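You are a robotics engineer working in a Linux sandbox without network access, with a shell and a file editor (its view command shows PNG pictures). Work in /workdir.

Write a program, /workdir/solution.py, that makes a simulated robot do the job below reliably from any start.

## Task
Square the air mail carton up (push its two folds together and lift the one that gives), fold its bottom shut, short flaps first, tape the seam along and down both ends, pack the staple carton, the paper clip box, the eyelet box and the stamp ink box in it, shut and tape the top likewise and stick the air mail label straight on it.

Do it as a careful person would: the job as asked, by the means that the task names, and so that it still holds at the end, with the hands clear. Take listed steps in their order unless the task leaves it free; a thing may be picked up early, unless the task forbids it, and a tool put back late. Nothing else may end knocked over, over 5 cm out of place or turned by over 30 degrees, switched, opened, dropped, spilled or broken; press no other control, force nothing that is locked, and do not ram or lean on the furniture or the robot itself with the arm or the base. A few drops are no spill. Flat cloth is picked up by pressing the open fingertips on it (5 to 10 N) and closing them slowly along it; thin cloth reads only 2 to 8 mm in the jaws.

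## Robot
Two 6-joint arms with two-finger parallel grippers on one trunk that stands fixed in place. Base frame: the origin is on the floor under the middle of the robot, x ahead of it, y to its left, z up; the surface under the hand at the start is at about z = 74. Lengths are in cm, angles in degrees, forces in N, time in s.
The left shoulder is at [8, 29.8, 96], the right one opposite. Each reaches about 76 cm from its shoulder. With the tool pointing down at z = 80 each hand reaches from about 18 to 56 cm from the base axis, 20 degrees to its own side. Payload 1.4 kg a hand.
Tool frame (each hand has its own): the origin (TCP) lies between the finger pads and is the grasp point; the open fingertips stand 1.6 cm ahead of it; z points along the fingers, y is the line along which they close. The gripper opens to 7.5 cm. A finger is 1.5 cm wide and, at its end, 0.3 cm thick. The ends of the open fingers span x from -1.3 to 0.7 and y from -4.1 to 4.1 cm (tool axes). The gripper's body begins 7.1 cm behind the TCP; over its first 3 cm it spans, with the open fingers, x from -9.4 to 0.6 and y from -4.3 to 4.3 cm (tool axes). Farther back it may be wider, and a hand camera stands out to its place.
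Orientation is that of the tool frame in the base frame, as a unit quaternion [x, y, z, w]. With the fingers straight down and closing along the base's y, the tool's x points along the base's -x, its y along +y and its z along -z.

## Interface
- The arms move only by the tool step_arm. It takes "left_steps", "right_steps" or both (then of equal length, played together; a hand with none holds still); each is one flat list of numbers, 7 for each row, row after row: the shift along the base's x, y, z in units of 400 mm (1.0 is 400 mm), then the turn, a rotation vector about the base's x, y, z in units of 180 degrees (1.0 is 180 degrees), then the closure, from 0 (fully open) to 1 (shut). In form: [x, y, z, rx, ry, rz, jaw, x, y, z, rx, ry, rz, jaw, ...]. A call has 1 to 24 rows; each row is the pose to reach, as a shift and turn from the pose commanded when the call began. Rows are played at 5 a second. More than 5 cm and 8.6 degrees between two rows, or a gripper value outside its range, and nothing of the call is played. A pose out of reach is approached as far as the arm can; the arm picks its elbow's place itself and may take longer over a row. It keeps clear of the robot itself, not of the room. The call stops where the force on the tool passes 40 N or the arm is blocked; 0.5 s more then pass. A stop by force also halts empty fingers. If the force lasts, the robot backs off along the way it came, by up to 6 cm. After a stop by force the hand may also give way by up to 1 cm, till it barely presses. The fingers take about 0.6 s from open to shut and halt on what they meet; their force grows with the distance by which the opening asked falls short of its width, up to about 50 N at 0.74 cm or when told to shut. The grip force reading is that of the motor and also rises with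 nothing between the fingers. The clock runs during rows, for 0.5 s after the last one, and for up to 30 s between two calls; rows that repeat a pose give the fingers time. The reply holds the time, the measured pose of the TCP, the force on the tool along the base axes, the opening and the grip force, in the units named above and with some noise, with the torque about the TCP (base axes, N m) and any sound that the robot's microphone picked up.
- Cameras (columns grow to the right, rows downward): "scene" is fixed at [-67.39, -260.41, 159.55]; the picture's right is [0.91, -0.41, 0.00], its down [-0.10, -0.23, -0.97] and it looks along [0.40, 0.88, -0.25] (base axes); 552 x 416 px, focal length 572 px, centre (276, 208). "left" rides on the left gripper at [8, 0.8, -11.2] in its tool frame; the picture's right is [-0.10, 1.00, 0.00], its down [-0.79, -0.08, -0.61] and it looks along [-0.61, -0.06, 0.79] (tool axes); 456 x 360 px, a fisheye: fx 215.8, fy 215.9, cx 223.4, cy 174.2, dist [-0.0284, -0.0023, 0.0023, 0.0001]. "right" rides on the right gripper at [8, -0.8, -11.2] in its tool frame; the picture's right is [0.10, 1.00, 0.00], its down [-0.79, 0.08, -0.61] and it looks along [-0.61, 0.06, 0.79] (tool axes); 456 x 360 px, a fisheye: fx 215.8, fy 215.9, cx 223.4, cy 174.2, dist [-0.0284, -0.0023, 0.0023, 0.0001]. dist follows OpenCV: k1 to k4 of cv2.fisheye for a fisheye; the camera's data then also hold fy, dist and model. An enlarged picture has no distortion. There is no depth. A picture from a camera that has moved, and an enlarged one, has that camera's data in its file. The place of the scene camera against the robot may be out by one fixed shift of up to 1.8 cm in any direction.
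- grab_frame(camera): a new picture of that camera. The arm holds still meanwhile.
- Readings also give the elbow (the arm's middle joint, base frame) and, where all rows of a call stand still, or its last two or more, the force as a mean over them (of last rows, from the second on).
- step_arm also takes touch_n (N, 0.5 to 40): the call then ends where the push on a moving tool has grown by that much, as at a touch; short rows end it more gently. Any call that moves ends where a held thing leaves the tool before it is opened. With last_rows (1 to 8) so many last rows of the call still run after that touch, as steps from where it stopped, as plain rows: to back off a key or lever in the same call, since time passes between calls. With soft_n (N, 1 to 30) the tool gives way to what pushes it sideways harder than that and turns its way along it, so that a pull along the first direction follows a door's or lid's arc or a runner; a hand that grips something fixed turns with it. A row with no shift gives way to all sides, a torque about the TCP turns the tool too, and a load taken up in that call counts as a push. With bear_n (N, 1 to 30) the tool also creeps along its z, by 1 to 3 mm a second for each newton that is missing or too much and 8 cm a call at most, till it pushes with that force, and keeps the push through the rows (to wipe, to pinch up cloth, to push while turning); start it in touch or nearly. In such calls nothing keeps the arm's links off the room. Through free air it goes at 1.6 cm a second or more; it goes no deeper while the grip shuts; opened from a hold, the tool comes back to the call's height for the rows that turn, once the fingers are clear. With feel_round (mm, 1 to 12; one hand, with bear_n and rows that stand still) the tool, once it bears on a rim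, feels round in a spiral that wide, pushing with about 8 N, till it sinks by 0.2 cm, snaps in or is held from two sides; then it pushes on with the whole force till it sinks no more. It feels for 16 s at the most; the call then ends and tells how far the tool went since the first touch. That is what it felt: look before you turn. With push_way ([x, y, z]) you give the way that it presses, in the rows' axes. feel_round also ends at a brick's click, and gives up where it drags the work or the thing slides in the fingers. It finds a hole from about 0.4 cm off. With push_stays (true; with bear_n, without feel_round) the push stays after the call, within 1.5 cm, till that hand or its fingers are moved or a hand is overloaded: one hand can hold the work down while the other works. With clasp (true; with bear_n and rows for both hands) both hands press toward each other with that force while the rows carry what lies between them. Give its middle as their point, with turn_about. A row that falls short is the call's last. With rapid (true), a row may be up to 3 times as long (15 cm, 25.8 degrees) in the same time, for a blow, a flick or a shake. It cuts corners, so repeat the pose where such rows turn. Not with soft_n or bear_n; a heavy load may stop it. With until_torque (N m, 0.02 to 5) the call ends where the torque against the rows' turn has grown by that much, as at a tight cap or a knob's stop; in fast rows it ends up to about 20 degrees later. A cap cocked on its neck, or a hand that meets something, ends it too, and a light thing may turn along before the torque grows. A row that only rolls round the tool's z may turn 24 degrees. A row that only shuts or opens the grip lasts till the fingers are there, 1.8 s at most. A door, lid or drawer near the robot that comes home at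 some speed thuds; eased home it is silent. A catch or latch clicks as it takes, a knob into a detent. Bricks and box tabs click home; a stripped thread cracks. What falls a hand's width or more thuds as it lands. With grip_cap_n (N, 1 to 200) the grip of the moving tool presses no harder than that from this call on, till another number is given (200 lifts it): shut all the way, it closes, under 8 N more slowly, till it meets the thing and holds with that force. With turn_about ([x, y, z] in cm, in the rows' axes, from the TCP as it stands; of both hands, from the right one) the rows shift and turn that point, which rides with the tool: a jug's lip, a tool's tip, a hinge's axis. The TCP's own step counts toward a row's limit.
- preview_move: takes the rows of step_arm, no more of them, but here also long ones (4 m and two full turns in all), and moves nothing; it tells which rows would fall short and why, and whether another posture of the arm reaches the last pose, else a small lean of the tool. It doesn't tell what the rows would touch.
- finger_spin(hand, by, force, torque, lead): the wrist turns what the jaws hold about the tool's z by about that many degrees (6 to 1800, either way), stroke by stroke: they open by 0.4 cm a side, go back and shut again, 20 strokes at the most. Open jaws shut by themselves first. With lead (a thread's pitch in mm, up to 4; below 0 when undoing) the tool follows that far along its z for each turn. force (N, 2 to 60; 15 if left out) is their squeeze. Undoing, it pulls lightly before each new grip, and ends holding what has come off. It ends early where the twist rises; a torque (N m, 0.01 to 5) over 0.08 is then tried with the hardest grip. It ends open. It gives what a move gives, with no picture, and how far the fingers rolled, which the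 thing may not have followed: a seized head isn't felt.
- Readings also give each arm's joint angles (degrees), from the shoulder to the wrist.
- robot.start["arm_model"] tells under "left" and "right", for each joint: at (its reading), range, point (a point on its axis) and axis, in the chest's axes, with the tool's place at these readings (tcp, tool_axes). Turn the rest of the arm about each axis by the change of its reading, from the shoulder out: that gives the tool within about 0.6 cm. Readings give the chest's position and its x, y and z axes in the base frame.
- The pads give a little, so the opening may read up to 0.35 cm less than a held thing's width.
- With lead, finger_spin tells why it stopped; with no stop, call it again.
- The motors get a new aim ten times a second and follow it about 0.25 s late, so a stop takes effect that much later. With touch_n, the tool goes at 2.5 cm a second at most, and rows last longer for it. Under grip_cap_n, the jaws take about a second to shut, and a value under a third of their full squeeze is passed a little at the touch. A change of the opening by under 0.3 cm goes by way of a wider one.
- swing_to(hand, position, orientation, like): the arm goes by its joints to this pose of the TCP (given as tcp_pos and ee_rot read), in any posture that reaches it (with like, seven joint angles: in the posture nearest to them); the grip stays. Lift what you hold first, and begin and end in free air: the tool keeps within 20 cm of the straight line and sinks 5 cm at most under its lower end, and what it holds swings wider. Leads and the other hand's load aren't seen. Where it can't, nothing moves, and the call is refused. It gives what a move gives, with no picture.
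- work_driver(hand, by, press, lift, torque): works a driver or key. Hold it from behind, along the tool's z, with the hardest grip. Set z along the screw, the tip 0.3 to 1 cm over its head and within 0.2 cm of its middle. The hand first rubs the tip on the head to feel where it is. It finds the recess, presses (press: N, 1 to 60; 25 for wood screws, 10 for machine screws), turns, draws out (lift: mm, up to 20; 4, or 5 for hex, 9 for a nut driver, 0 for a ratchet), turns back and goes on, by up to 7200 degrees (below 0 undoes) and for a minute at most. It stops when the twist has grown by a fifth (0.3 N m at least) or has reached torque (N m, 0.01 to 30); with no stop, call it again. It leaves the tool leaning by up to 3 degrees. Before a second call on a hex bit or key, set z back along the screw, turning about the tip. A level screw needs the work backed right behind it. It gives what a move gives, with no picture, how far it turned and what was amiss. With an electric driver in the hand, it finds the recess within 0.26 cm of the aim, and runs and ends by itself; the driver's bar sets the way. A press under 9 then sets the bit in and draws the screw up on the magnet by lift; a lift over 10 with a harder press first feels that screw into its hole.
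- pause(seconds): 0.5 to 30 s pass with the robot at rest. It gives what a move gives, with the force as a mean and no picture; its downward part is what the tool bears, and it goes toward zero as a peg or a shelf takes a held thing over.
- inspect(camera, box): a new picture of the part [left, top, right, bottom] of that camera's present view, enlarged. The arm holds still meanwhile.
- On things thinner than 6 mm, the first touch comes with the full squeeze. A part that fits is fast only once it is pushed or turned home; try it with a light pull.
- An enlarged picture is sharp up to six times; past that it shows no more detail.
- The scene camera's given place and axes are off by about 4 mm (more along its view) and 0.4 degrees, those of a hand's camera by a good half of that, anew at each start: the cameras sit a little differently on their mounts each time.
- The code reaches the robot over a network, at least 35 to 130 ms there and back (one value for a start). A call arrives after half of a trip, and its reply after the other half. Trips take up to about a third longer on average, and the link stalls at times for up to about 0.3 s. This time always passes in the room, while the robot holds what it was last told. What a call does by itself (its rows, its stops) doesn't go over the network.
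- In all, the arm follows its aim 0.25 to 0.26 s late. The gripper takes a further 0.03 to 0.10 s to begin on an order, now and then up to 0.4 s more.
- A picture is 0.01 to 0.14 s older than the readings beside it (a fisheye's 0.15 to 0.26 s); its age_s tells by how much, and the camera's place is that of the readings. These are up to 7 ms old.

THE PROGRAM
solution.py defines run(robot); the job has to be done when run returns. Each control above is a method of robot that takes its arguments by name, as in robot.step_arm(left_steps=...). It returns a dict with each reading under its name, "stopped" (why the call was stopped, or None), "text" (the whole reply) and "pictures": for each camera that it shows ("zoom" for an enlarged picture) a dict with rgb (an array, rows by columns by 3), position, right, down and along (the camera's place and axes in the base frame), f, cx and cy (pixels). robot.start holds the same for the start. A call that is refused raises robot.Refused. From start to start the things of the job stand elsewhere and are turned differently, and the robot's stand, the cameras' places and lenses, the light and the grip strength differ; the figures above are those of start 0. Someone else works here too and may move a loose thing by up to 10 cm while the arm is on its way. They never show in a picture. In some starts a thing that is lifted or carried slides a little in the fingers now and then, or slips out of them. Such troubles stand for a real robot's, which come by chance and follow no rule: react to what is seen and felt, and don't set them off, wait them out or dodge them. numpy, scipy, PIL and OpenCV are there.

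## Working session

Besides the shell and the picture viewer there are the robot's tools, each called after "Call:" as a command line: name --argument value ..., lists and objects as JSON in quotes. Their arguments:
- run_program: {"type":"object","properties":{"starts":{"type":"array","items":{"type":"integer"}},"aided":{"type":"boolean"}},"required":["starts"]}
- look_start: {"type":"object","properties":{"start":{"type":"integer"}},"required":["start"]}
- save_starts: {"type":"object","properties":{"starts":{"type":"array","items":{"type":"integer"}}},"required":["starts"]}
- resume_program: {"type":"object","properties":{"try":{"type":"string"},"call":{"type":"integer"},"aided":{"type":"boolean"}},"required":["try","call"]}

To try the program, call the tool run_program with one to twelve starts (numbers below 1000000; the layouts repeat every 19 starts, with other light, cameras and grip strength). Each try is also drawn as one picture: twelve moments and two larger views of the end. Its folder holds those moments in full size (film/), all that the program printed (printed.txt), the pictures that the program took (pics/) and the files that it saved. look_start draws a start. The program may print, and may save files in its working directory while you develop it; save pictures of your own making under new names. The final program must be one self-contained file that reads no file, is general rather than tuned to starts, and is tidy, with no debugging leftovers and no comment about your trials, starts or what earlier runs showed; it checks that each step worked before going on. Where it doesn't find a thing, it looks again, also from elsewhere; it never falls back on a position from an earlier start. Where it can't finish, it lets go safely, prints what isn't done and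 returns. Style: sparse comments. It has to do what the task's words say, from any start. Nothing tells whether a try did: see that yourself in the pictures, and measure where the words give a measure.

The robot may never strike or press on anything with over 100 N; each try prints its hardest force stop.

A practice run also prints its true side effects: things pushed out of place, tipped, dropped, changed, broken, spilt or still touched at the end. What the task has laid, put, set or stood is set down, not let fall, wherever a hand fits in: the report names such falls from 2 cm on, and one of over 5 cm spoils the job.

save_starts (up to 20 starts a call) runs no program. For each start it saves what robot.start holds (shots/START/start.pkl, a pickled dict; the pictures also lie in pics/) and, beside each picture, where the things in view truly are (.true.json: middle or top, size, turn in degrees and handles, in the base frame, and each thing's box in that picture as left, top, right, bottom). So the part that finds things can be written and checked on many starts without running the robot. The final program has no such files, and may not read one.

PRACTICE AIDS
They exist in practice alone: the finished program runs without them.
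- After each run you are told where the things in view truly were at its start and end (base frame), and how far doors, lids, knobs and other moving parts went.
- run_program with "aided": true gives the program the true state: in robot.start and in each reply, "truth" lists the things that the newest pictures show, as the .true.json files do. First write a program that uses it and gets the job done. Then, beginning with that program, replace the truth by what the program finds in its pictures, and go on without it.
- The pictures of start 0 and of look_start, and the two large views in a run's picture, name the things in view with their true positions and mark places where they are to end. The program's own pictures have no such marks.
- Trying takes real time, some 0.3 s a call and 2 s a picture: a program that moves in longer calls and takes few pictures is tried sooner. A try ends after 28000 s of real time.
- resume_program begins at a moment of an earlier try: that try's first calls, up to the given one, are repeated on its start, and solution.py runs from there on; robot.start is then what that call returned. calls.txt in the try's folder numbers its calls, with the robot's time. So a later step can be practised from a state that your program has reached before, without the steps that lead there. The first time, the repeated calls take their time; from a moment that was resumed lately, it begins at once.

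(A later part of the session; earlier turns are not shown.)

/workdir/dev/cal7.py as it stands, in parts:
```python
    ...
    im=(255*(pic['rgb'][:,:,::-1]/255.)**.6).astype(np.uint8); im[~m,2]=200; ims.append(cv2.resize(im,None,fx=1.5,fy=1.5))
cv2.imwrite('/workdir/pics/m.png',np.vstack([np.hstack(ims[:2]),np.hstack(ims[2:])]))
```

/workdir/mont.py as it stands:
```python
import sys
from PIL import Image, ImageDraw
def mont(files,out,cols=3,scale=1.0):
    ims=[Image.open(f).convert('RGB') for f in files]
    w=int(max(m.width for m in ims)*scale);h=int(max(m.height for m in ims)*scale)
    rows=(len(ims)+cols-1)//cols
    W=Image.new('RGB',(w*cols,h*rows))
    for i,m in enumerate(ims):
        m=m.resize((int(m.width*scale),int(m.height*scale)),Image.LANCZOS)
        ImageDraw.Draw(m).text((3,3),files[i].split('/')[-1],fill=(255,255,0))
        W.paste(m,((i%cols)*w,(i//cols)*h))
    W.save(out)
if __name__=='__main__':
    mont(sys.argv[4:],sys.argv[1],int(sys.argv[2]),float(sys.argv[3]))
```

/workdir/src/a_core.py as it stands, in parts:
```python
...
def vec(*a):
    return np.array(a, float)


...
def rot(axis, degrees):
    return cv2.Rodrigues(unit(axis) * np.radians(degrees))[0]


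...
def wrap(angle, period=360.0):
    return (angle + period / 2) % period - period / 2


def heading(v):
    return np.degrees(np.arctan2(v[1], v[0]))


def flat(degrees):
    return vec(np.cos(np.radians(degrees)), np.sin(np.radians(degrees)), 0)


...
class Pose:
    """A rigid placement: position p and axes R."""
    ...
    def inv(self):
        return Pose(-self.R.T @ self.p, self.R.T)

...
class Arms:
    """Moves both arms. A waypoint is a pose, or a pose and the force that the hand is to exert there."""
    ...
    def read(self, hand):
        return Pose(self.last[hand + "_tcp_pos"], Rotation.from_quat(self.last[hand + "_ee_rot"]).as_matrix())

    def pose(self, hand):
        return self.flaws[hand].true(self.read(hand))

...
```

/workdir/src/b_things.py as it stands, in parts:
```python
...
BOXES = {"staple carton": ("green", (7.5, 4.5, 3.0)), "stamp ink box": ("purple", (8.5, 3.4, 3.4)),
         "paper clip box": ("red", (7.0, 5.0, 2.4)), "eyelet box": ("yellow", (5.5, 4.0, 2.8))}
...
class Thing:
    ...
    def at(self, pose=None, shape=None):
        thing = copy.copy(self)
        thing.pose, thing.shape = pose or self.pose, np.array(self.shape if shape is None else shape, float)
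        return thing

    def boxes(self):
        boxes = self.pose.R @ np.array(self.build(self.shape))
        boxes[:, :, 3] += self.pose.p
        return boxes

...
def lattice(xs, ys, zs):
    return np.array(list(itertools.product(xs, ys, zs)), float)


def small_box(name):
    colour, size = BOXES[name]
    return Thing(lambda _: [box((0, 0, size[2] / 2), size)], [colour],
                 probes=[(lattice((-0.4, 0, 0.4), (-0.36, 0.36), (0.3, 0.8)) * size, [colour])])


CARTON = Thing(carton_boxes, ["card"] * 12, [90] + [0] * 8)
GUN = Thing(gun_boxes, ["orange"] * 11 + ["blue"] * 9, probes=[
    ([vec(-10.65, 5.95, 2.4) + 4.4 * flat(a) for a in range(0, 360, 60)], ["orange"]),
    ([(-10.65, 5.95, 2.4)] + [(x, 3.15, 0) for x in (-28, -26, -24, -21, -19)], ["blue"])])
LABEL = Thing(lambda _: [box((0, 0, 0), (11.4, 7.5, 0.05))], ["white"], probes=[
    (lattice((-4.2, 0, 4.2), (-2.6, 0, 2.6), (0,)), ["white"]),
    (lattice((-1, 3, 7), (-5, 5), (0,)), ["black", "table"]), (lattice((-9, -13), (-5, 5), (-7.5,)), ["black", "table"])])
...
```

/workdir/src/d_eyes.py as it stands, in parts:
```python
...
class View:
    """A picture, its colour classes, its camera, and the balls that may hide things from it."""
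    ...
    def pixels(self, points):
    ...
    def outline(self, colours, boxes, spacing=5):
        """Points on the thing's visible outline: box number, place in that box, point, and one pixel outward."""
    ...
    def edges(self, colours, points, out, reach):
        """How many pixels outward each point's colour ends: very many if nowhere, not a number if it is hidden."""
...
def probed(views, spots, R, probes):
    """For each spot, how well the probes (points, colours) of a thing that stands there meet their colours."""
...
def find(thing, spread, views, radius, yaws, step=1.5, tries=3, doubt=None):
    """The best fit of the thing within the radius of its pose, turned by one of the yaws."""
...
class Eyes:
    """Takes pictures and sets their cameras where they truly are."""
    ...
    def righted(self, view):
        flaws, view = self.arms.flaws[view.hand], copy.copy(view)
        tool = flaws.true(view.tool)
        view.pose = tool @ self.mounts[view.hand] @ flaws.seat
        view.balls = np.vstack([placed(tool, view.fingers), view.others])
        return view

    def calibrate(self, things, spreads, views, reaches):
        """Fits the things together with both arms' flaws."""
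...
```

```bash
cd /workdir; for f in e14 e15 e16 e17 e18 e19 e20 e22 cal1 fake; do echo "#### $f"; cat dev/$f.py; done; cat mk.sh show.sh lg.sh
```

```text
#### e14
def true_flat(A):
    t = A.robot.truth["inside"]; y = t["yaw"]
    return Pose(vec(*t["top"][:2], 74) + 4.5 * flat(y + 90) + 7 * flat(y), rot(Z, y))

def run(robot):
    A = begin(robot)
    if START == 4:
        c = SCENE[0]; p = vec(38, -25, 100); view = heading(p - c["position"]); log(view, c["position"], c["f"])
        out = []
        for yaw, w in ((view - 90, 0), (view, 0), (view, 7.5)):
            A.go("right", Pose(p, down(yaw)), opening=w, hold=3)
            pic = snap(A, at=p + 6 * Z, size=32, name="finger"); out.append((pic, pack(A.pose("right"))))
        pickle.dump(out, open("finger.pkl", "wb"))
        return
    F = true_flat(A); log(F.p, heading(F.R[:, 0]))
    goal = Pose((44, 7, 74), rot(Z, -90))
    turn = wrap(-90 - heading(F.R[:, 0]))
    arm = F.R.T @ flat(90 - turn / 2) * 10.5
    N = {3: 4, 22: 7}[START]
    def at(h, K, z, f=0): return tip(K @ (SIDE[h] * arm) + z * Z, facing(h, 0, 75, 15, 0)), -f * Z
    A.move(**{h: [at(h, F, 14), at(h, F, 3)] for h in HANDS}, opening=0)
    A.move(**{h: [at(h, F, .9), at(h, F, .9, N)] for h in HANDS}, speed=5, hold=1); state(A, "on")
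    A.move(**{h: [at(h, F.toward(goal, k), .9, N) for k in np.linspace(0, 1, 7)] for h in HANDS}, speed=6, hold=1); state(A, "dragged")
    A.move(**{h: [at(h, goal, .9), at(h, goal, 12)] for h in HANDS}, speed=10)
    snap(A, at=goal.p, size=70, name="dragged"); F = true_flat(A); log(F.p, heading(F.R[:, 0]))
#### e15
def run(robot):
    A = begin(robot)
    restore(A, "/workdir/runs/029_start42/cp_q3.pkl")
    A.move(**{h: [A.want[h].shifted(6 * Z), A.want[h].shifted(vec(0, SIDE[h] * 3, 14)).turned(Y, -35)] for h in HANDS}); snap(A)
    C = true_carton(A)
    herd(A, Pose(C.p + 2 * Z, rot(Z, seam(C))), Pose((40, 4, 88), rot(Z, 150)))
    C = true_carton(A)
    herd(A, Pose(C.p + 2 * Z, rot(Z, seam(C))), Pose((42, 2, 88), rot(Z, 90)))
    C = true_carton(A)
    C = turn_over(A, C.p, seam(C) - 90, vec(-2.5, 0, 0), vec(42, 2, 81.4), "q2")
    checkpoint(A, "q2")
    C = turn_over(A, C.p, seam(C) - 90, vec(-3, 0, 2.5), vec(41, 2, 79.8), "q3", lift=85)
    checkpoint(A, "q3")
    snap(A, at=(70, 5, 85), size=45, name="poster")
#### e16
def run(robot):
    A = begin(robot)
    restore(A, "/workdir/runs/032_start42/cp_q3.pkl")
    A.move(**{h: [A.want[h].shifted(3 * Z)] + by_joints(h, A.want[h].shifted(3 * Z), tip(vec(35, SIDE[h] * 30, 98), down())) for h in HANDS}); snap(A)
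    C = true_carton(A)
    herd(A, Pose(C.p + 3.5 * Z, rot(Z, seam(C))), Pose((39, 6, 82.8), rot(Z, 90)))
    A.move(**{h: [A.want[h].shifted(5 * Z)] + by_joints(h, A.want[h].shifted(5 * Z), tip(vec(35, SIDE[h] * 30, 96), down())) for h in HANDS})
    for name in SLOTS:
        snap(A); pack_box(A, name)
    checkpoint(A, "packed")
    fold_short(A, rim(A))
    checkpoint(A, "short")
    fold_long(A, rim(A))
    checkpoint(A, "long")
#### e17
def true_label(A):
    t = A.robot.truth["air mail label"]
    return Pose(vec(*t["centre"]), rot(Z, t["yaw"] + 90))

def label_test(A):
    k = START // 19
    S = true_label(A); log(A.robot.truth["air mail label"])
    pitch, skew = [(32, 0), (20, -30), (8, 0)][k % 3]
    def grip(roll): return Pose((-4.0, 0, 0), rot(Z, skew) @ rot(Y, pitch) @ frame(X, -Z) @ rot(Z, roll)) @ Pose((0, 0, -1.6))
    G = max((grip(r) for r in (-90, 90)), key=lambda g: margin("right", S @ g)); H = S @ G
    back = H.shifted(-5 * flat(heading(H.R[:, 2])))
    log("margins", margin("right", H), margin("right", back), joints("right", H)[0])
    A.go("right", by_joints("right", A.want["right"], back.shifted(9 * Z)) + [back], opening=3, hold=1); snap(A, "right", name="a")
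    A.go("right", H, speed=5, hold=1); state(A, "at", ["right"]); snap(A, at=S.p, size=30, name="b")
    A.grip("right", 0); state(A, "pinch", ["right"]); snap(A, at=S.p, size=30, name="c")
    A.go("right", H.shifted(-3 * S.R[:, 0] + 1.5 * Z), speed=3, hold=1); state(A, "pull", ["right"]); snap(A, at=S.p, size=30, name="d")
    A.go("right", H.shifted(-5 * S.R[:, 0] + 9 * Z), speed=6, hold=1); state(A, "up", ["right"]); snap(A, at=S.p + 5 * Z, size=30, name="e"); snap(A, "right", name="f")
    log(A.robot.truth["air mail label"], A.robot.truth.get("label feeder"))
    checkpoint(A, "label", G=G)

def run(robot):
    A = begin(robot)
    if robot.start["time_s"] < 1: return label_test(A)
    restore(A, "/workdir/runs/032_start42/cp_q3.pkl")
    A.move(**{h: [A.want[h].shifted(3 * Z)] + by_joints(h, A.want[h].shifted(3 * Z), tip(vec(35, SIDE[h] * 30, 98), down())) for h in HANDS}); snap(A)
    for name in SLOTS:
        snap(A)
        if A.robot.truth[name]["centre"][0] > 48: shift_box(A, name, vec(37, 32, 74))
        snap(A); pack_box(A, name)
    checkpoint(A, "packed")
    fold_short(A, rim(A))
    checkpoint(A, "short")
    fold_long(A, rim(A))
    checkpoint(A, "long")
#### e18
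def run(robot):
    A = begin(robot)
    if START == 11:
        snap(A, at=(66, 2, 78), size=24, name="poster")
        snap(A, at=(74, 2, 92), size=48, name="poster")
        t = A.robot.truth
        log({k: v for k, v in t.items() if "flap" not in k and "wall" not in k})
        return
#### e19
def lid(A): return rim(A)

def tape(A, depth=6.6):
    hold_down(A, rim(A))
    take_gun(A, true_gun(A), REV)
    L = rim(A); hd = heading(L.R[:, 0]); t = L.R[:, 0]; grip = REV; log("L", L.p, hd)
    def at(a, b, th): return gun_at(L @ (a, 0, b), hd, th) @ grip
    log([round(margin("right", at(*k))) for k in ((-15, 3, 5), (-15, -5, 0), (-12, 1.5, 0), (10, 1.5, 15), (12.3, -6, 45))])
    A.go("right", by_joints("right", A.want["right"], at(-15, 5, 5), 8), spin=30, speed=14, hold=1); state(A, "over")
    snap(A, at=L.p + 8 * Z, size=60, name="over")
    grip = held_gun(A, grip); A.point["right"] = grip.inv().p; A.load["right"] = (4.5 * Z, grip.inv() @ COM)
    A.go("right", [at(-14.5, 3, 0), at(-14.5, -4, 0)], hold=1)
    N = 6
    A.go("right", (at(-12.2, -4, 0), N * t), speed=3, hold=2); state(A, "wall"); snap(A, at=L.p, size=45, name="wall")
    A.go("right", [(at(-12.2, -.5, 0), N * t), (at(-12.2, .5, 0), 2 * t), at(-12.4, 3, 0), at(-9.5, 3.5, 5)], speed=3, hold=1); state(A, "above")
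    A.go("right", [at(-9.5, 1.7, 8), (at(-9.5, 1.7, 8), -N * Z), (at(-2, 1.7, 10), -N * Z)], speed=3, hold=1); state(A, "top")
    snap(A, at=L.p, size=40, name="top")
    A.go("left", [A.want["left"], A.want["left"].shifted(5 * Z)], speed=5); state(A, "off")
    R = lean_to(hd - 60, 45, -90)
    A.go("left", [tip(L @ (7, -5.6, 4), R), tip(L @ (6, -5.6, 3), R)], opening=0)
    A.go("left", [tip(L @ (6, -5.6, .6), R), (tip(L @ (6, -5.6, .6), R), -10 * Z)], speed=4, hold=1); state(A, "pinned")
    A.go("right", [(at(9.5, 1.7, 15), -N * Z)], speed=4, hold=1); state(A, "end"); snap(A, at=L.p, size=40, name="end")
    A.go("right", [at(10.5, 1.9, 18), at(13, 1.9, 24), at(13, -1.5, 42), (at(12.2, -1.5, 44), -N * t)], speed=4, spin=15, hold=1); state(A, "round")
    A.go("right", [(at(12.2, -depth, 44), -N * t)], speed=3, hold=1); state(A, "down"); snap(A, at=L @ (10, 0, 0), size=30, name="down")
    checkpoint(A, "down", grip=grip, L=L)
    for b, th in ((0, 39), (0, 35), (0, 31), (.8, 31), (1.6, 29), (2.4, 27)):
        A.go("right", [(at(12.2, b - depth, th), -4 * t)], speed=5, spin=15, hold=1); state(A, "th%d" % th, ["right"])
        if "snap" in A.last["text"]: break
    A.go("right", [at(15, -6, 40), at(16, 4, 20), at(5, 7, 10)], speed=8); state(A, "away")
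    A.go("left", [A.want["left"], A.want["left"].shifted(6 * Z)], speed=8)
    A.go("right", at(-15, 7, 5))
    put_gun(A, Pose(vec(36, -35, 76.9) + rot(Z, 52) @ vec(10.8, -5.75, 0), rot(Z, 52)), grip)

def run(robot):
    A = begin(robot)
    restore(A, "/workdir/runs/035_start42/cp_long.pkl")
    L = rim(A)
    herd(A, L.shifted(-3.2 * Z), Pose((41, 3, L.p[2] - 3.2), rot(Z, 146)), 8)
    checkpoint(A, "herded")
    tape(A)
    L = rim(A)
    herd(A, L.shifted(-3.2 * Z), Pose((42, 4, L.p[2] - 3.2), rot(Z, 85)), 8)
    checkpoint(A, "taped")
    snap(A); G = true_gun(A)
    A.go("right", by_joints("right", A.want["right"], (G @ FWD).shifted(12 * Z)), opening=5.5)
    take_gun(A, G, FWD)
    R = rot(Z, 12)
    put_gun(A, Pose(vec(31.6, -24.8, 76.9) - R @ vec(-23, 3.3, 0), R), FWD)
    snap(A, at=(42, -20, 80), size=60, name="back")
    checkpoint(A, "gunback")
    lay_label(A)

def true_label(A):
    t = A.robot.truth["air mail label"]
    return Pose(vec(*t["centre"]), rot(Z, t["yaw"] + 90))

def lay_label(A):
    S = true_label(A)
    pitch, skew = 20, -30
    def grip(roll): return Pose((-4.3, 0, 0), rot(Z, skew) @ rot(Y, pitch) @ frame(X, -Z) @ rot(Z, roll)) @ Pose((0, 0, -1.6))
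    L = rim(A); T = Pose(L @ (0, -2.9, .6), L.R)
    G = max((grip(r) for r in (-90, 90)), key=lambda g: min(margin("right", S @ g), margin("right", T @ g))); H = S @ G
    back = H.shifted(-5 * flat(heading(H.R[:, 2])))
    log("margins", margin("right", H), margin("right", back), margin("right", T @ G), joints("right", T @ G)[0])
    A.go("right", by_joints("right", A.want["right"], back.shifted(9 * Z)) + [back], opening=3, hold=1)
    A.go("right", H, speed=5, hold=1); state(A, "at", ["right"])
    A.grip("right", 0); state(A, "pinch", ["right"])
    A.go("right", H.shifted(-3 * S.R[:, 0] + 1.5 * Z), speed=3, hold=1)
    A.go("right", H.shifted(-5 * S.R[:, 0] + 14 * Z), speed=6, hold=1)
    far = T @ (5.7, 0, 0)
    def at(a, up=0): return (T @ G).turned(T.R[:, 1], a, far).shifted(up * Z)
    log([round(margin("right", at(*k))) for k in ((10, 8), (20, 3), (10, 0), (3, 0))])
    A.go("right", by_joints("right", A.want["right"], at(0, 10)), hold=1); snap(A, at=T.p + 3 * Z, size=35, name="hang"); snap(A, "right", name="hang")
    log(A.robot.truth["air mail label"], T.p)
    checkpoint(A, "hang", G=G, T=T)
#### e20
def lab(A, tag):
    t = A.robot.truth["air mail label"]; log(tag, t["centre"], t["yaw"] + 90, t["tilt"], t["foot_top_z"])

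def run(robot):
    A = begin(robot)
    x = restore(A, "/workdir/runs/040_start42/cp_hang.pkl"); G, T = x["G"], x["T"]
    hd = heading(T.R[:, 0]); log(T.p, hd)
    H = (T @ G).turned(Z, 5, T @ (-4.3, 0, 0))
    def at(a): return H.shifted(T.R @ vec(10 - 10 * np.cos(np.radians(a)), 0, 10 * np.sin(np.radians(a))))
    R = lean_to(hd, 35, 0)
    def pad(x, y, z, f=0): return tip(T @ (x, y, z), R), -f * Z
    log(margin("left", pad(4, 0, 0)[0]), margin("left", pad(-5, 0, 0)[0]))
    A.go("left", tip(T @ (12, 0, 9), R), opening=3.5)
    A.go("right", at(55), speed=5, hold=1); snap(A, "left", name="l"); lab(A, "55")
    A.go("right", [at(a) for a in (45, 35, 25)], speed=3, hold=1); snap(A, "left", name="l"); lab(A, "25")
    A.go("right", [at(a) for a in (15, 6)], speed=3, hold=1); snap(A, "left", name="l"); lab(A, "6"); state(A)
    A.go("left", [pad(4.5, 0, 2), pad(4.5, 0, 0), pad(4.5, 0, 0, 6)], speed=5, hold=1)
    A.go("left", [pad(0, 0, 0, 6)], speed=3, hold=1); snap(A, "left", name="l"); lab(A, "pressed"); state(A); snap(A, "right", name="r")
    checkpoint(A, "pressed", G=G, T=T)
    A.shift("right", .5 * Z, opening=1.4, hold=2); snap(A, "right", name="r"); state(A)
    A.shift("right", -3.5 * T.R[:, 0], speed=2, hold=1); snap(A, "right", name="r"); lab(A, "out"); state(A)
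    A.shift("right", -6 * T.R[:, 0] + 4 * Z, speed=8); snap(A, at=T.p, size=30, name="s")
    A.go("left", [pad(-5.2, 0, 0, 6)], speed=3, hold=1)
    A.go("left", [pad(-5.2, 0, 0), pad(-5.2, 0, 2), pad(12, 0, 9)], speed=10); snap(A, at=T.p, size=30, name="s"); snap(A, "left", name="l"); lab(A, "wiped")
    A.go("left", tip(T @ (24, 3, -2), lean_to(hd, 50, 0)), opening=7.5, hold=1); snap(A, "left", name="end")
#### e22
SURVEY = ((28, 36, 102, 0, 80), (38, 34, 107, 0, 60), (31, 20, 104, -52, 68), (37, 33, 90, -1, 50, 48, 12),
          (41, 16, 89, -3, 86, -7, 105), (40, 14, 90, 16, 35, 12, 81), (36, 18, 87, -23, 101, 19, -103),
          (34, 15, 98, -5, 26, 41, -96))

def run(robot):
    A = begin(robot); STRICT[0] = False; room = Room(A); eyes = Eyes(A); out = []; track = []
    for k in SURVEY + (SURVEY[0],):
        before = {h: joints(h, A.read(h))[0] for h in HANDS}
        room.travel(**{h: stance(h, *k) for h in HANDS}, opening=0, hold=1)
        for h in HANDS:
            track.append((h, before[h], joints(h, A.told[h])[0], joints(h, A.read(h))[0]))
            if len(out) < 16:
                v = eyes.view(h); pic = dict(v.lens); pic["rgb"] = cv2.imencode(".png", pic["rgb"])[1]
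                out.append(dict(hand=h, pic=pic, others=v.others, fingers=v.fingers))
    A.robot.grab_frame(camera="scene")
    st = {k: v for k, v in robot.start.items() if k not in ("truth",)}
    pickle.dump(dict(views=out, track=track, truth=A.robot.truth, start=st), open("survey.pkl", "wb"))
    log("t", A.robot.t, time.process_time())
#### cal1
import sys,glob
sys.path.insert(0,'/workdir/dev')
for f in sorted(glob.glob('/workdir/src/[a-e]*.py')): exec(open(f).read())
from calib_load import *
np.set_printoptions(precision=2,suppress=True,linewidth=200)
def true_things(T):
    out={}
    t=T['inside']; y=t['yaw']
    R=np.column_stack([flat(y+180),Z,flat(y+90)])
    f=T['front bottom flap']['centre']; g=T['left wall']['centre']
    out['carton']=CARTON.at(Pose(vec(*t['top'][:2],74.38+7)+4.5*flat(y+90),R),[T['left wall']['now']]+[0]*8)
    t=T['blue tape gun']; R=rot(Z,t['yaw']); out['gun']=GUN.at(Pose(vec(*t['centre'])+R@vec(14.25,-5.3,0),R))
    t=T['air mail label']; out['label']=LABEL.at(Pose(t['centre'],rot(Z,t['yaw']+90)))
    for n in BOXES:
        if n in T: t=T[n]; out[n]=small_box(n).at(Pose((*t['centre'][:2],74),rot(Z,t['yaw'])))
    return out
MOUNT={}
for h in HANDS:
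    st=pickle.load(open('/workdir/shots/4/start.pkl','rb')); c=st['pictures'][h]
    MOUNT[h]=Pose(st[h+'_tcp_pos'],Rotation.from_quat(st[h+'_ee_rot']).as_matrix()).inv()@Pose(c['position'],np.column_stack([c['right'],c['down'],c['along']]))
def view_of(d,cast):
    h=d['camera']; v=View(d['pic'],cast,np.zeros((0,4)))
    if h in HANDS:
        v.tool=v.pose@MOUNT[h].inv(); B=hand_balls(h,0); B=B[B[:,0]<2]+(0,0,0,.6); v.balls=placed(v.tool,B); v.hand=h; v.seat=MOUNT[h]
    v.given=v.pose
    return v
def draw(v,things,reach=4,k=2):
    im=cv2.resize(v.rgb.astype(np.uint8)[:,:,::-1],None,fx=k,fy=k,interpolation=cv2.INTER_CUBIC)
    for t in things:
        w,l,P,o=v.outline(t.colours,t.boxes(),4)
        if not len(w): continue
        e=v.edges(t.colours[w],P,o,reach)
        for p,x in zip(v.pixels(P),e): cv2.circle(im,tuple(int(a) for a in ((p+.5)*k-.5)*16),16,(0,255,0) if abs(x)<1.2 else (255,0,255) if np.isnan(x) else (0,0,255) if x>99 else (0,255,255),-1,cv2.LINE_AA,4)
    return im
#### fake
"""Dry run of solution.py against a perfect-tracking fake robot (catches coding errors)."""
import sys,os,pickle,json,runpy,numpy as np
from scipy.spatial.transform import Rotation as Ro
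sys.path.insert(0,'/workdir')
from tools_truth import things
S=int(sys.argv[1]); d='/tmp/fake_start%d'%S; os.makedirs(d,exist_ok=True); os.chdir(d); open('log.txt','w')
class R:
    class Refused(Exception): pass
    def __init__(s):
        s.start=pickle.load(open('/workdir/shots/%d/start.pkl'%(S%19),'rb')); s.truth=list(things(S%19).values())
        for t in s.truth:
            if t['name'].endswith('left wall'): t['now']=90
        s.start['truth']=s.truth; s.s=dict(s.start); s.s['text']=''; s.s['stopped']=None
    def step_arm(s,**k):
        n=0
        for h in('left','right'):
            if h+'_steps' in k:
                r=np.array(k[h+'_steps']).reshape(-1,7); n=len(r); assert n<=24
                s.s[h+'_tcp_pos']=list(np.array(s.s[h+'_tcp_pos'])+40*r[-1,:3]); s.s[h+'_ee_rot']=list((Ro.from_rotvec(r[-1,3:6]*np.pi)*Ro.from_quat(s.s[h+'_ee_rot'])).as_quat())
                s.s[h+'_gripper_width']=max(7.5*(1-r[-1,6]),2.2)
        s.s['time_s']+=n/5+.6
        return dict(s.s)
    def pause(s,seconds): s.s['time_s']+=seconds; return dict(s.s)
    def grab_frame(s,camera): return dict(s.s)
    def inspect(s,camera,box): return dict(s.s,pictures={'zoom':s.start['pictures']['scene']})
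runpy.run_path('/workdir/solution.py')['run'](R())
print(open('log.txt').read()[-int(sys.argv[2]):] if len(sys.argv)>2 else 'ok')
#!/bin/bash
# usage: mk.sh files...  -> solution.py = src/[a-y]*.py + dev aids + the files
cd /workdir; cat src/[a-y]*.py src/z_dev.py "$@" > solution.py; python3 -m py_compile solution.py && echo built
#!/bin/bash
# show.sh [cols] [scale] : log and montage of the newest run
cd /workdir; d=$(ls -d runs/* | tail -1); echo $d; cut -c1-260 $d/log.txt; python3 mont.py pics/m.png ${1:-3} ${2:-0.8} $d/s_*.png
#!/bin/bash
for d in "$@"; do echo "== $d"; sed 's/ w0.0//g' $d/log.txt | cut -c1-${W:-200}; done
```

```bash
cd /workdir; cat > dev/sv.py <<'EOF'
import sys,glob,pickle,time
for f in sorted(glob.glob('/workdir/src/[a-y]*.py')): exec(compile(open(f).read(),f,'exec'))
np.set_printoptions(precision=2,suppress=True,linewidth=220)
def true_things(T):
    out={}
    t=T['inside']; y=t['yaw']
    R=np.column_stack([flat(y+180),Z,flat(y+90)])
    out['carton']=CARTON.at(Pose(vec(*t['top'][:2],74.38+7)+4.5*flat(y+90),R),[T['left wall']['now']]+[0]*8)
    t=T['blue tape gun']; R=rot(Z,t['yaw']); out['gun']=GUN.at(Pose(vec(*t['centre'])+R@vec(14.25,-5.3,0),R))
    t=T['air mail label']; out['label']=LABEL.at(Pose(t['centre'],rot(Z,t['yaw']+90)))
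    for n in BOXES:
        if n in T: t=T[n]; out[n]=small_box(n).at(Pose((*t['centre'][:2],74),rot(Z,t['yaw'])))
    return out
class Bot:
    def __init__(s,start): s.start=start
def load(k):
    d=pickle.load(open(glob.glob('/workdir/runs/04[34]_start%d/survey.pkl'%(k+19))[0],'rb'))
    A=Arms(Bot(d['start'])); E=Eyes(A); views=[]
    for v in d['views']:
        pic=dict(v['pic']); pic['rgb']=cv2.imdecode(pic['rgb'],1); h=v['hand']
        w=View(pic,E.casts[h]); w.hand,w.tool,w.others,w.fingers=h,w.pose@E.mounts[h].inv(),v['others'],v['fingers']
        views.append(E.righted(w))
    return A,E,views,d
def draw(v,things,reach=4,k=2):
    im=cv2.resize(v.rgb.astype(np.uint8)[:,:,::-1],None,fx=k,fy=k,interpolation=cv2.INTER_CUBIC)
    for t in things:
        w,l,P,o=v.outline(t.colours,t.boxes(),4)
        if not len(w): continue
        e=v.edges(t.colours[w],P,o,reach)
        for p,x in zip(v.pixels(P),e): cv2.circle(im,tuple(int(a) for a in ((p+.5)*k-.5)*16),16,(0,255,0) if abs(x)<1.2 else (255,0,255) if np.isnan(x) else (0,0,255) if x>99 else (0,255,255),-1,cv2.LINE_AA,4)
    return im
def sheet(ims,cols,name='/workdir/pics/m.png'):
    ims=list(ims); ims+=[ims[0]*0]*(-len(ims)%cols)
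    cv2.imwrite(name,np.vstack([np.hstack(ims[i:i+cols]) for i in range(0,len(ims),cols)]))
EOF
cat > /tmp/t.py <<'EOF'
exec(open('/workdir/dev/sv.py').read())
A,E,V,d=load(4)
sheet([v.rgb[:,:,::-1] for v in V],4)
print({k:{a:b for a,b in v.items() if a in('centre','top','yaw','size')} for k,v in d['truth'].items() if 'flap' not in k and 'wall' not in k})
EOF
python3 /tmp/t.py
```

```text
{'staple carton': {'centre': [28.8, 49.4, 75.5], 'size': [7.5, 4.5, 3.0], 'yaw': -51.0}, 'inside': {'top': [35.5, 17.0, 81.3], 'size': [19.8, 12.8], 'yaw': -90.0}, 'paper clip box': {'centre': [38.0, 52.9, 75.2], 'size': [7.0, 5.0, 2.4], 'yaw': 113.0}, 'eyelet box': {'centre': [51.8, 34.5, 75.4], 'size': [5.5, 4.0, 2.8], 'yaw': 41.0}, 'stamp ink box': {'centre': [52.1, 46.6, 75.7], 'size': [8.5, 3.4, 3.4], 'yaw': -137.0}, 'air mail label': {'centre': [53.5, -35.0, 81.5], 'size': [7.6, 11.4, 0.0], 'yaw': -90.0}, 'blue tape gun': {'centre': [39.9, -21.6, 76.9], 'size': [30.7, 12.5, 5.8], 'yaw': 10.0}, 'label feeder': {'centre': [56.1, -35.0, 77.7], 'size': [12.0, 11.8, 7.5], 'yaw': -90.0}, 'air mail carton': {'centre': [40.0, 17.0, 74.2], 'size': [21.0, 10.1, 0.4], 'yaw': -90.0}}
```

View /workdir/pics/m.png

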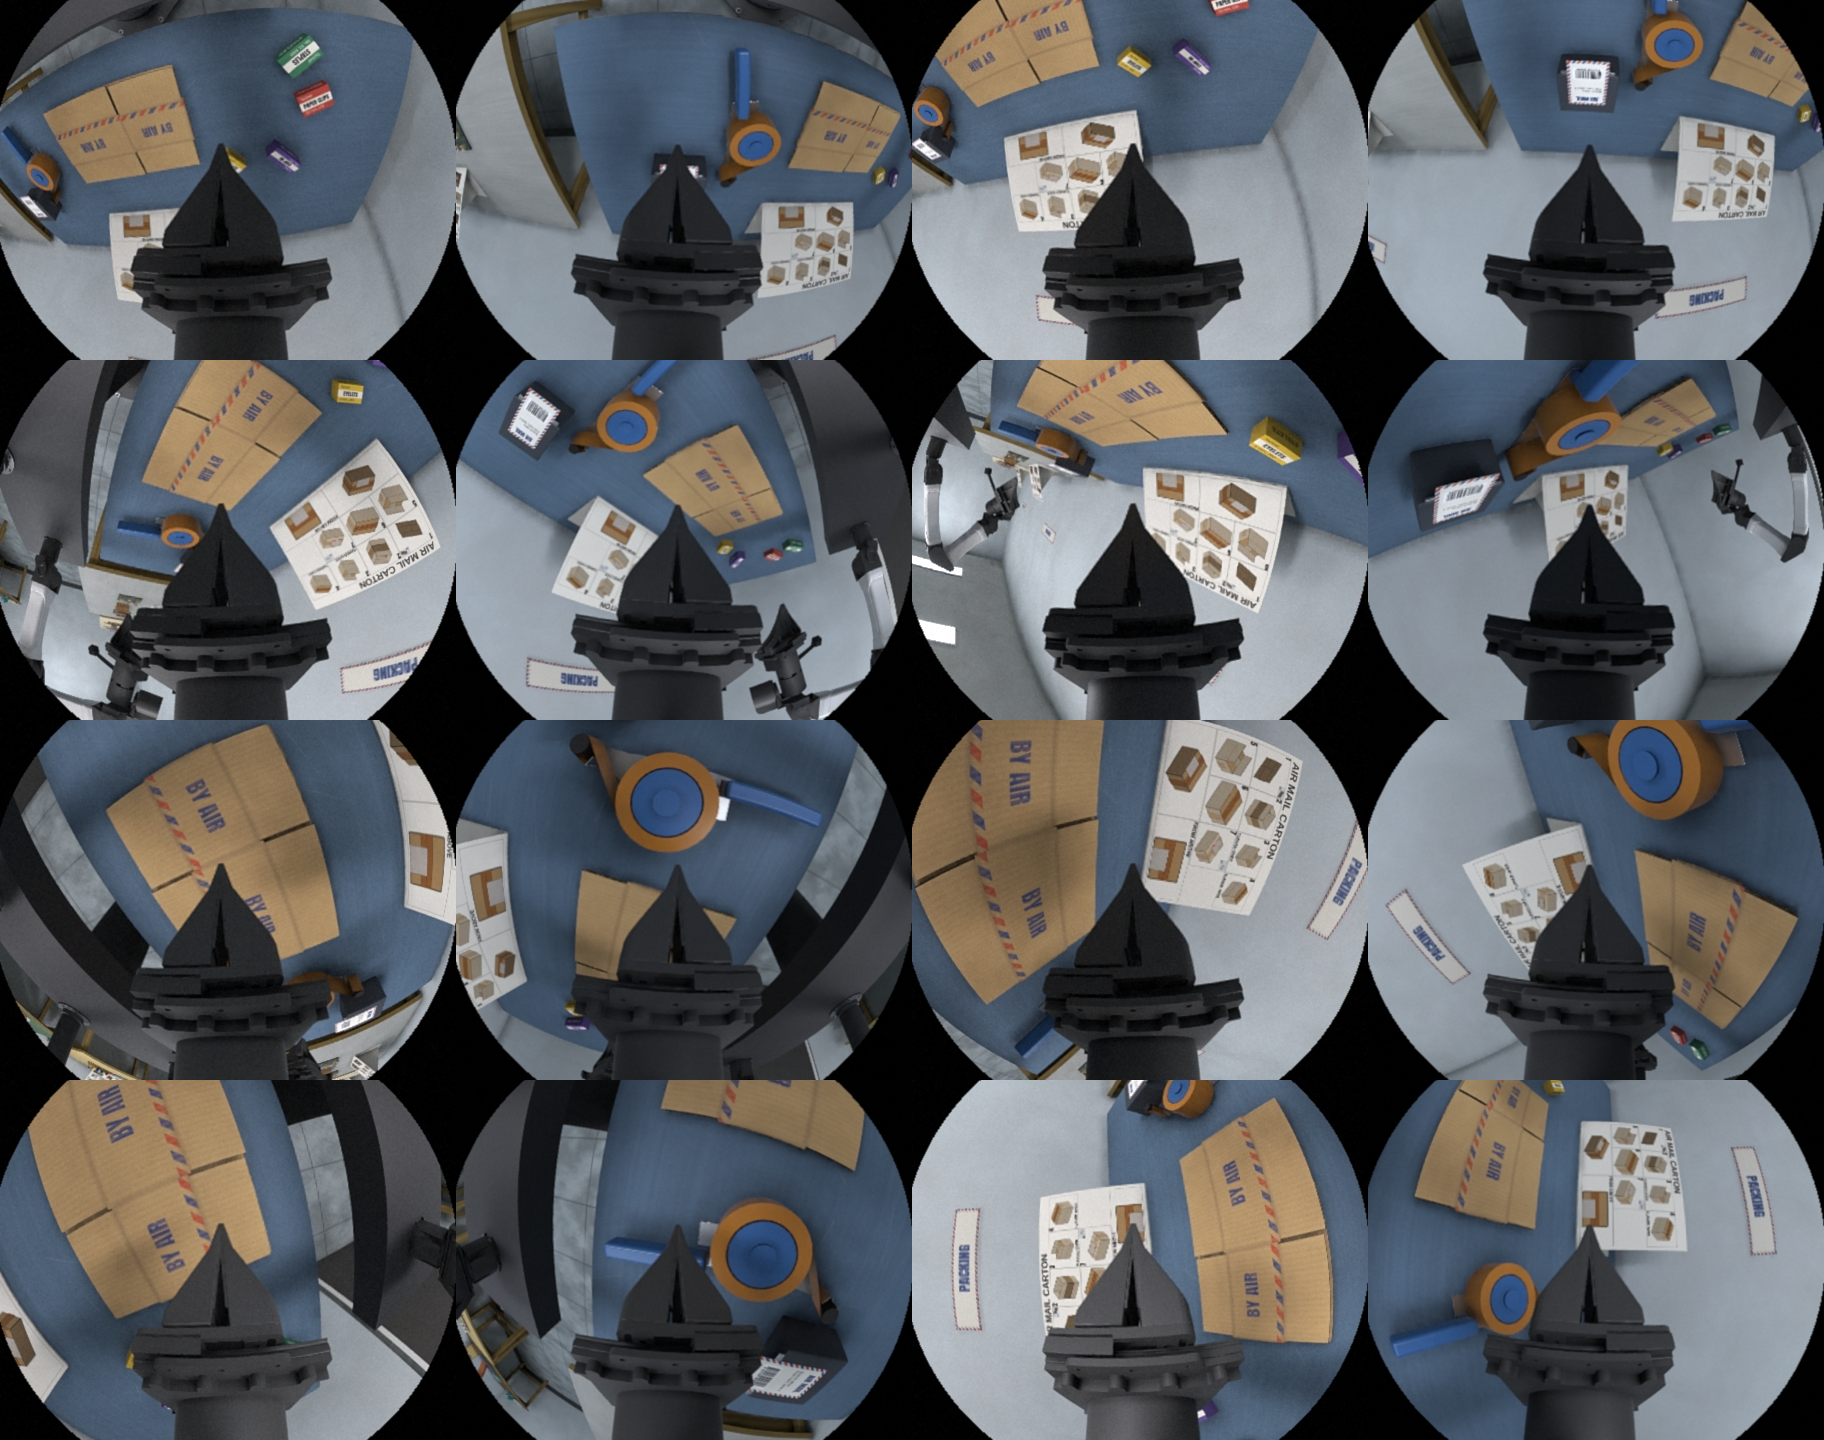

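```bash
cd /workdir; cat > /tmp/t.py <<'EOF'
exec(open('/workdir/dev/sv.py').read())
LYING=np.column_stack([Y,Z,X])
def flat_probes():
    return [(lattice((-22,-15,-7,1,8),(-6.3,),(-10,-7,0,7,10)),["card"]),
            (np.vstack([lattice((-27,13),(-7,),(-9,0,9)),lattice((-20,-7,6),(-7,),(-15,15))]),["table"])]
for k in map(int,sys.argv[1:]):
    A,E,V,d=load(k); T=true_things(d['truth']); t0=time.process_time()
    th=CARTON.at(Pose((42,14,81.38),LYING),[2]+[0]*8); th.probes=flat_probes()
    big=np.diag(np.tile((.6,.6,.6,2,2,2),6)**2)
    f=find(th,(3,3,0,0,0,10),V[:6],35,range(-90,90,10),step=2.5,doubt=big)
    C=f.thing; t1=time.process_time()
    f2=E.calibrate([C],[(3,3,0,0,0,10)],V,(40,30,20,14,9,6))
    C=f2.thing; V=[E.righted(v) for v in V]
    def err(a,b):
        mid=lambda t:t.pose@(-7,-7,0)
        return mid(a)-mid(b), wrap(heading(a.pose.R[:,0])-heading(b.pose.R[:,0]),180)
    band=[probed(V,C.pose.p[None],C.pose.R,[(lattice(np.linspace(-23,9,40),(-6.2,),(z,)),["card"])])[0] for z in np.arange(-5,5.1,.5)]
    print(k,'%.2f %d'%(f.share,f.count),err(f.thing,T['carton']),'%.2f %d'%(f2.share,f2.count),err(C,T['carton']),'%.1f %.1f'%(t1-t0,time.process_time()-t1), round(wrap(heading(C.pose.R[:,0])-heading(T['carton'].pose.R[:,0]))))
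    print((np.array(band)/max(band)*10).round().astype(int))
EOF
python3 /tmp/t.py $(seq 0 9) > /tmp/a.txt & python3 /tmp/t.py $(seq 10 18) > /tmp/b.txt; wait; cat /tmp/a.txt /tmp/b.txt
```

```text
0 0.99 500 (array([ 0.39, -0.2 , -0.  ]), np.float64(-0.7626725603695093)) 0.97 1535 (array([-0.17, -0.01, -0.  ]), np.float64(-0.08912674142374044)) 0.8 0.7 0
[ 9  8  8  9  9  9  9  9  9  8  6  6  6  8 10 10 10 10 10 10 10]
1 0.83 278 (array([-0.17, -0.14, -0.  ]), np.float64(2.12097462456164)) 0.91 835 (array([-0.37,  0.1 , -0.  ]), np.float64(0.5407160778555635)) 0.4 0.8 1
[ 7  6  7  8  8  9  9  9  9  8  6  6  5  6  9 10 10 10 10 10 10]
2 0.99 474 (array([ 0.64, -0.02,  0.  ]), np.float64(-1.3873629646818983)) 0.95 1366 (array([-0.09, -0.02, -0.  ]), np.float64(-0.6648973612234954)) 0.3 0.7 -1
[10  9  9 10 10 10 10 10 10  9  7  6  7  8 10 10 10 10 10 10 10]
3 0.96 497 (array([ 0.26, -0.53, -0.  ]), np.float64(-0.45775589729070987)) 0.94 1438 (array([-0.11, -0.06, -0.  ]), np.float64(-0.6172958277445559)) 0.8 0.9 -1
[ 9  8  9 10 10 10 10 10 10  9  7  6  7  8 10 10 10 10 10 10 10]
4 0.99 476 (array([-0.55, -0.02, -0.  ]), np.float64(1.2855263481229002)) 0.97 1312 (array([-0.37,  0.03, -0.  ]), np.float64(0.20121351294240242)) 0.3 1.1 0
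[ 8  7  7  9  9  9  9  9  9  8  6  5  6  7  9 10 10 10 10 10 10]
5 0.95 492 (array([ 0.41, -0.53, -0.  ]), np.float64(-1.0115973214840892)) 0.93 1275 (array([-0.32, -0.18, -0.  ]), np.float64(-0.28629967125988287)) 0.8 0.9 0
[ 9  9  9  9 10 10 10 10 10  9  6  6  6  7 10 10 10 10 10 10 10]
6 0.95 448 (array([ 0.04, -0.23,  0.  ]), np.float64(-0.5836824841169346)) 0.96 1354 (array([-0.37, -0.11, -0.  ]), np.float64(-0.22589157105826985)) 0.7 1.6 0
[ 8  7  7  9  9  9  9  9  9  8  6  5  5  7 10 10 10 10 10 10 10]
7 1.00 470 (array([ 0.45, -0.58, -0.  ]), np.float64(0.5679557647534779)) 0.96 1339 (array([-0.32, -0.37, -0.  ]), np.float64(0.5289200932001847)) 0.3 0.7 1
[ 8  7  8  9  9  9  9  9  9  8  6  5  5  6  9 10 10 10 10 10 10]
8 1.00 488 (array([-0.1 , -0.26, -0.  ]), np.float64(-0.8926980139062266)) 0.98 1297 (array([-0.17,  0.22, -0.  ]), np.float64(-0.22889217097825565)) 0.3 0.5 0
[ 9  8  9 10 10 10 10 10 10  8  7  6  6  8 10 10 10 10 10 10 10]
9 0.99 514 (array([ 0.03, -0.4 , -0.  ]), np.float64(0.06267106827789348)) 0.98 1443 (array([-0.11, -0.1 , -0.  ]), np.float64(0.46305456017505264)) 0.2 0.5 0
[10  9  9 10 10 10 10 10 10  9  7  6  7  8 10 10 10 10 10 10 10]
10 0.99 515 (array([-0.01, -0.06, -0.  ]), np.float64(-0.8271107844970373)) 0.98 1496 (array([-0.18,  0.03, -0.  ]), np.float64(0.3059804840441558)) 0.7 0.8 0
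[10  9  9 10 10 10 10 10 10  9  7  6  7  8 10 10 10 10 10  9  9]
11 0.99 389 (array([-0.25, -0.13, -0.  ]), np.float64(-0.4385651682346179)) 0.99 1202 (array([-0.34, -0.31, -0.  ]), np.float64(-0.17244759748476213)) 0.3 0.6 0
[ 8  7  7  8  9  9  9  9  9  8  6  5  5  6  9 10 10 10 10 10 10]
12 0.94 450 (array([-0.17,  0.17, -0.  ]), np.float64(0.01223093355531546)) 0.96 1458 (array([-0.21,  0.04, -0.  ]), np.float64(-0.09838728412432829)) 0.3 0.7 0
[ 8  7  8  9  9  9  9  9  9  8  6  6  6  8 10 10 10 10 10 10 10]
13 0.96 440 (array([-0.06, -0.11, -0.  ]), np.float64(0.9389483853582021)) 0.97 1234 (array([-0.3 , -0.06, -0.  ]), np.float64(-0.08632285573580134)) 0.2 1.4 0
[ 8  7  8  9  9  9  9  9  9  8  6  6  6  7  9 10 10 10 10 10 10]
14 0.96 466 (array([-0.86,  0.07, -0.  ]), np.float64(1.4506285811430644)) 0.89 1192 (array([-0.32,  0.25, -0.  ]), np.float64(0.6751485687320837)) 0.4 0.7 -179
[10 10 10 10 10 10  9  8  7  7  7  9 10 10 10 10 10 10  9  9 10]
15 1.00 501 (array([ 0.29, -0.03, -0.  ]), np.float64(-0.03956777625890595)) 0.97 1498 (array([-0.28,  0.08, -0.  ]), np.float64(0.2805356544964326)) 0.8 1.2 0
[ 8  8  8  9  9  9  9  9  9  8  7  6  6  8 10 10 10 10 10 10 10]
16 0.94 469 (array([ 0.06, -0.15, -0.  ]), np.float64(-0.48731815763001407)) 0.95 1545 (array([-0.23,  0.02, -0.  ]), np.float64(0.5999040783588612)) 0.4 0.9 1
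[ 8  7  8  9  9  9  9  9  9  8  6  6  5  7 10 10 10 10 10 10 10]
17 0.92 497 (array([ 1.16, -0.78,  0.  ]), np.float64(-0.3519153872795755)) 0.85 1262 (array([ 0.34, -0.5 , -0.  ]), np.float64(-0.30897174744001177)) 0.8 1.1 180
[10 10 10 10  9  9  8  7  6  6  6  8  9  9  9 10 10 10  9  9 10]
18 0.97 477 (array([ 0.28, -0.18, -0.  ]), np.float64(-2.1542323284922986)) 0.96 1455 (array([-0.31, -0.02, -0.  ]), np.float64(-0.1542855518664794)) 0.4 0.6 0
[ 8  7  8  8  9  9  9  9  9  8  6  5  5  7  9  9 10 10 10 10 10]
```

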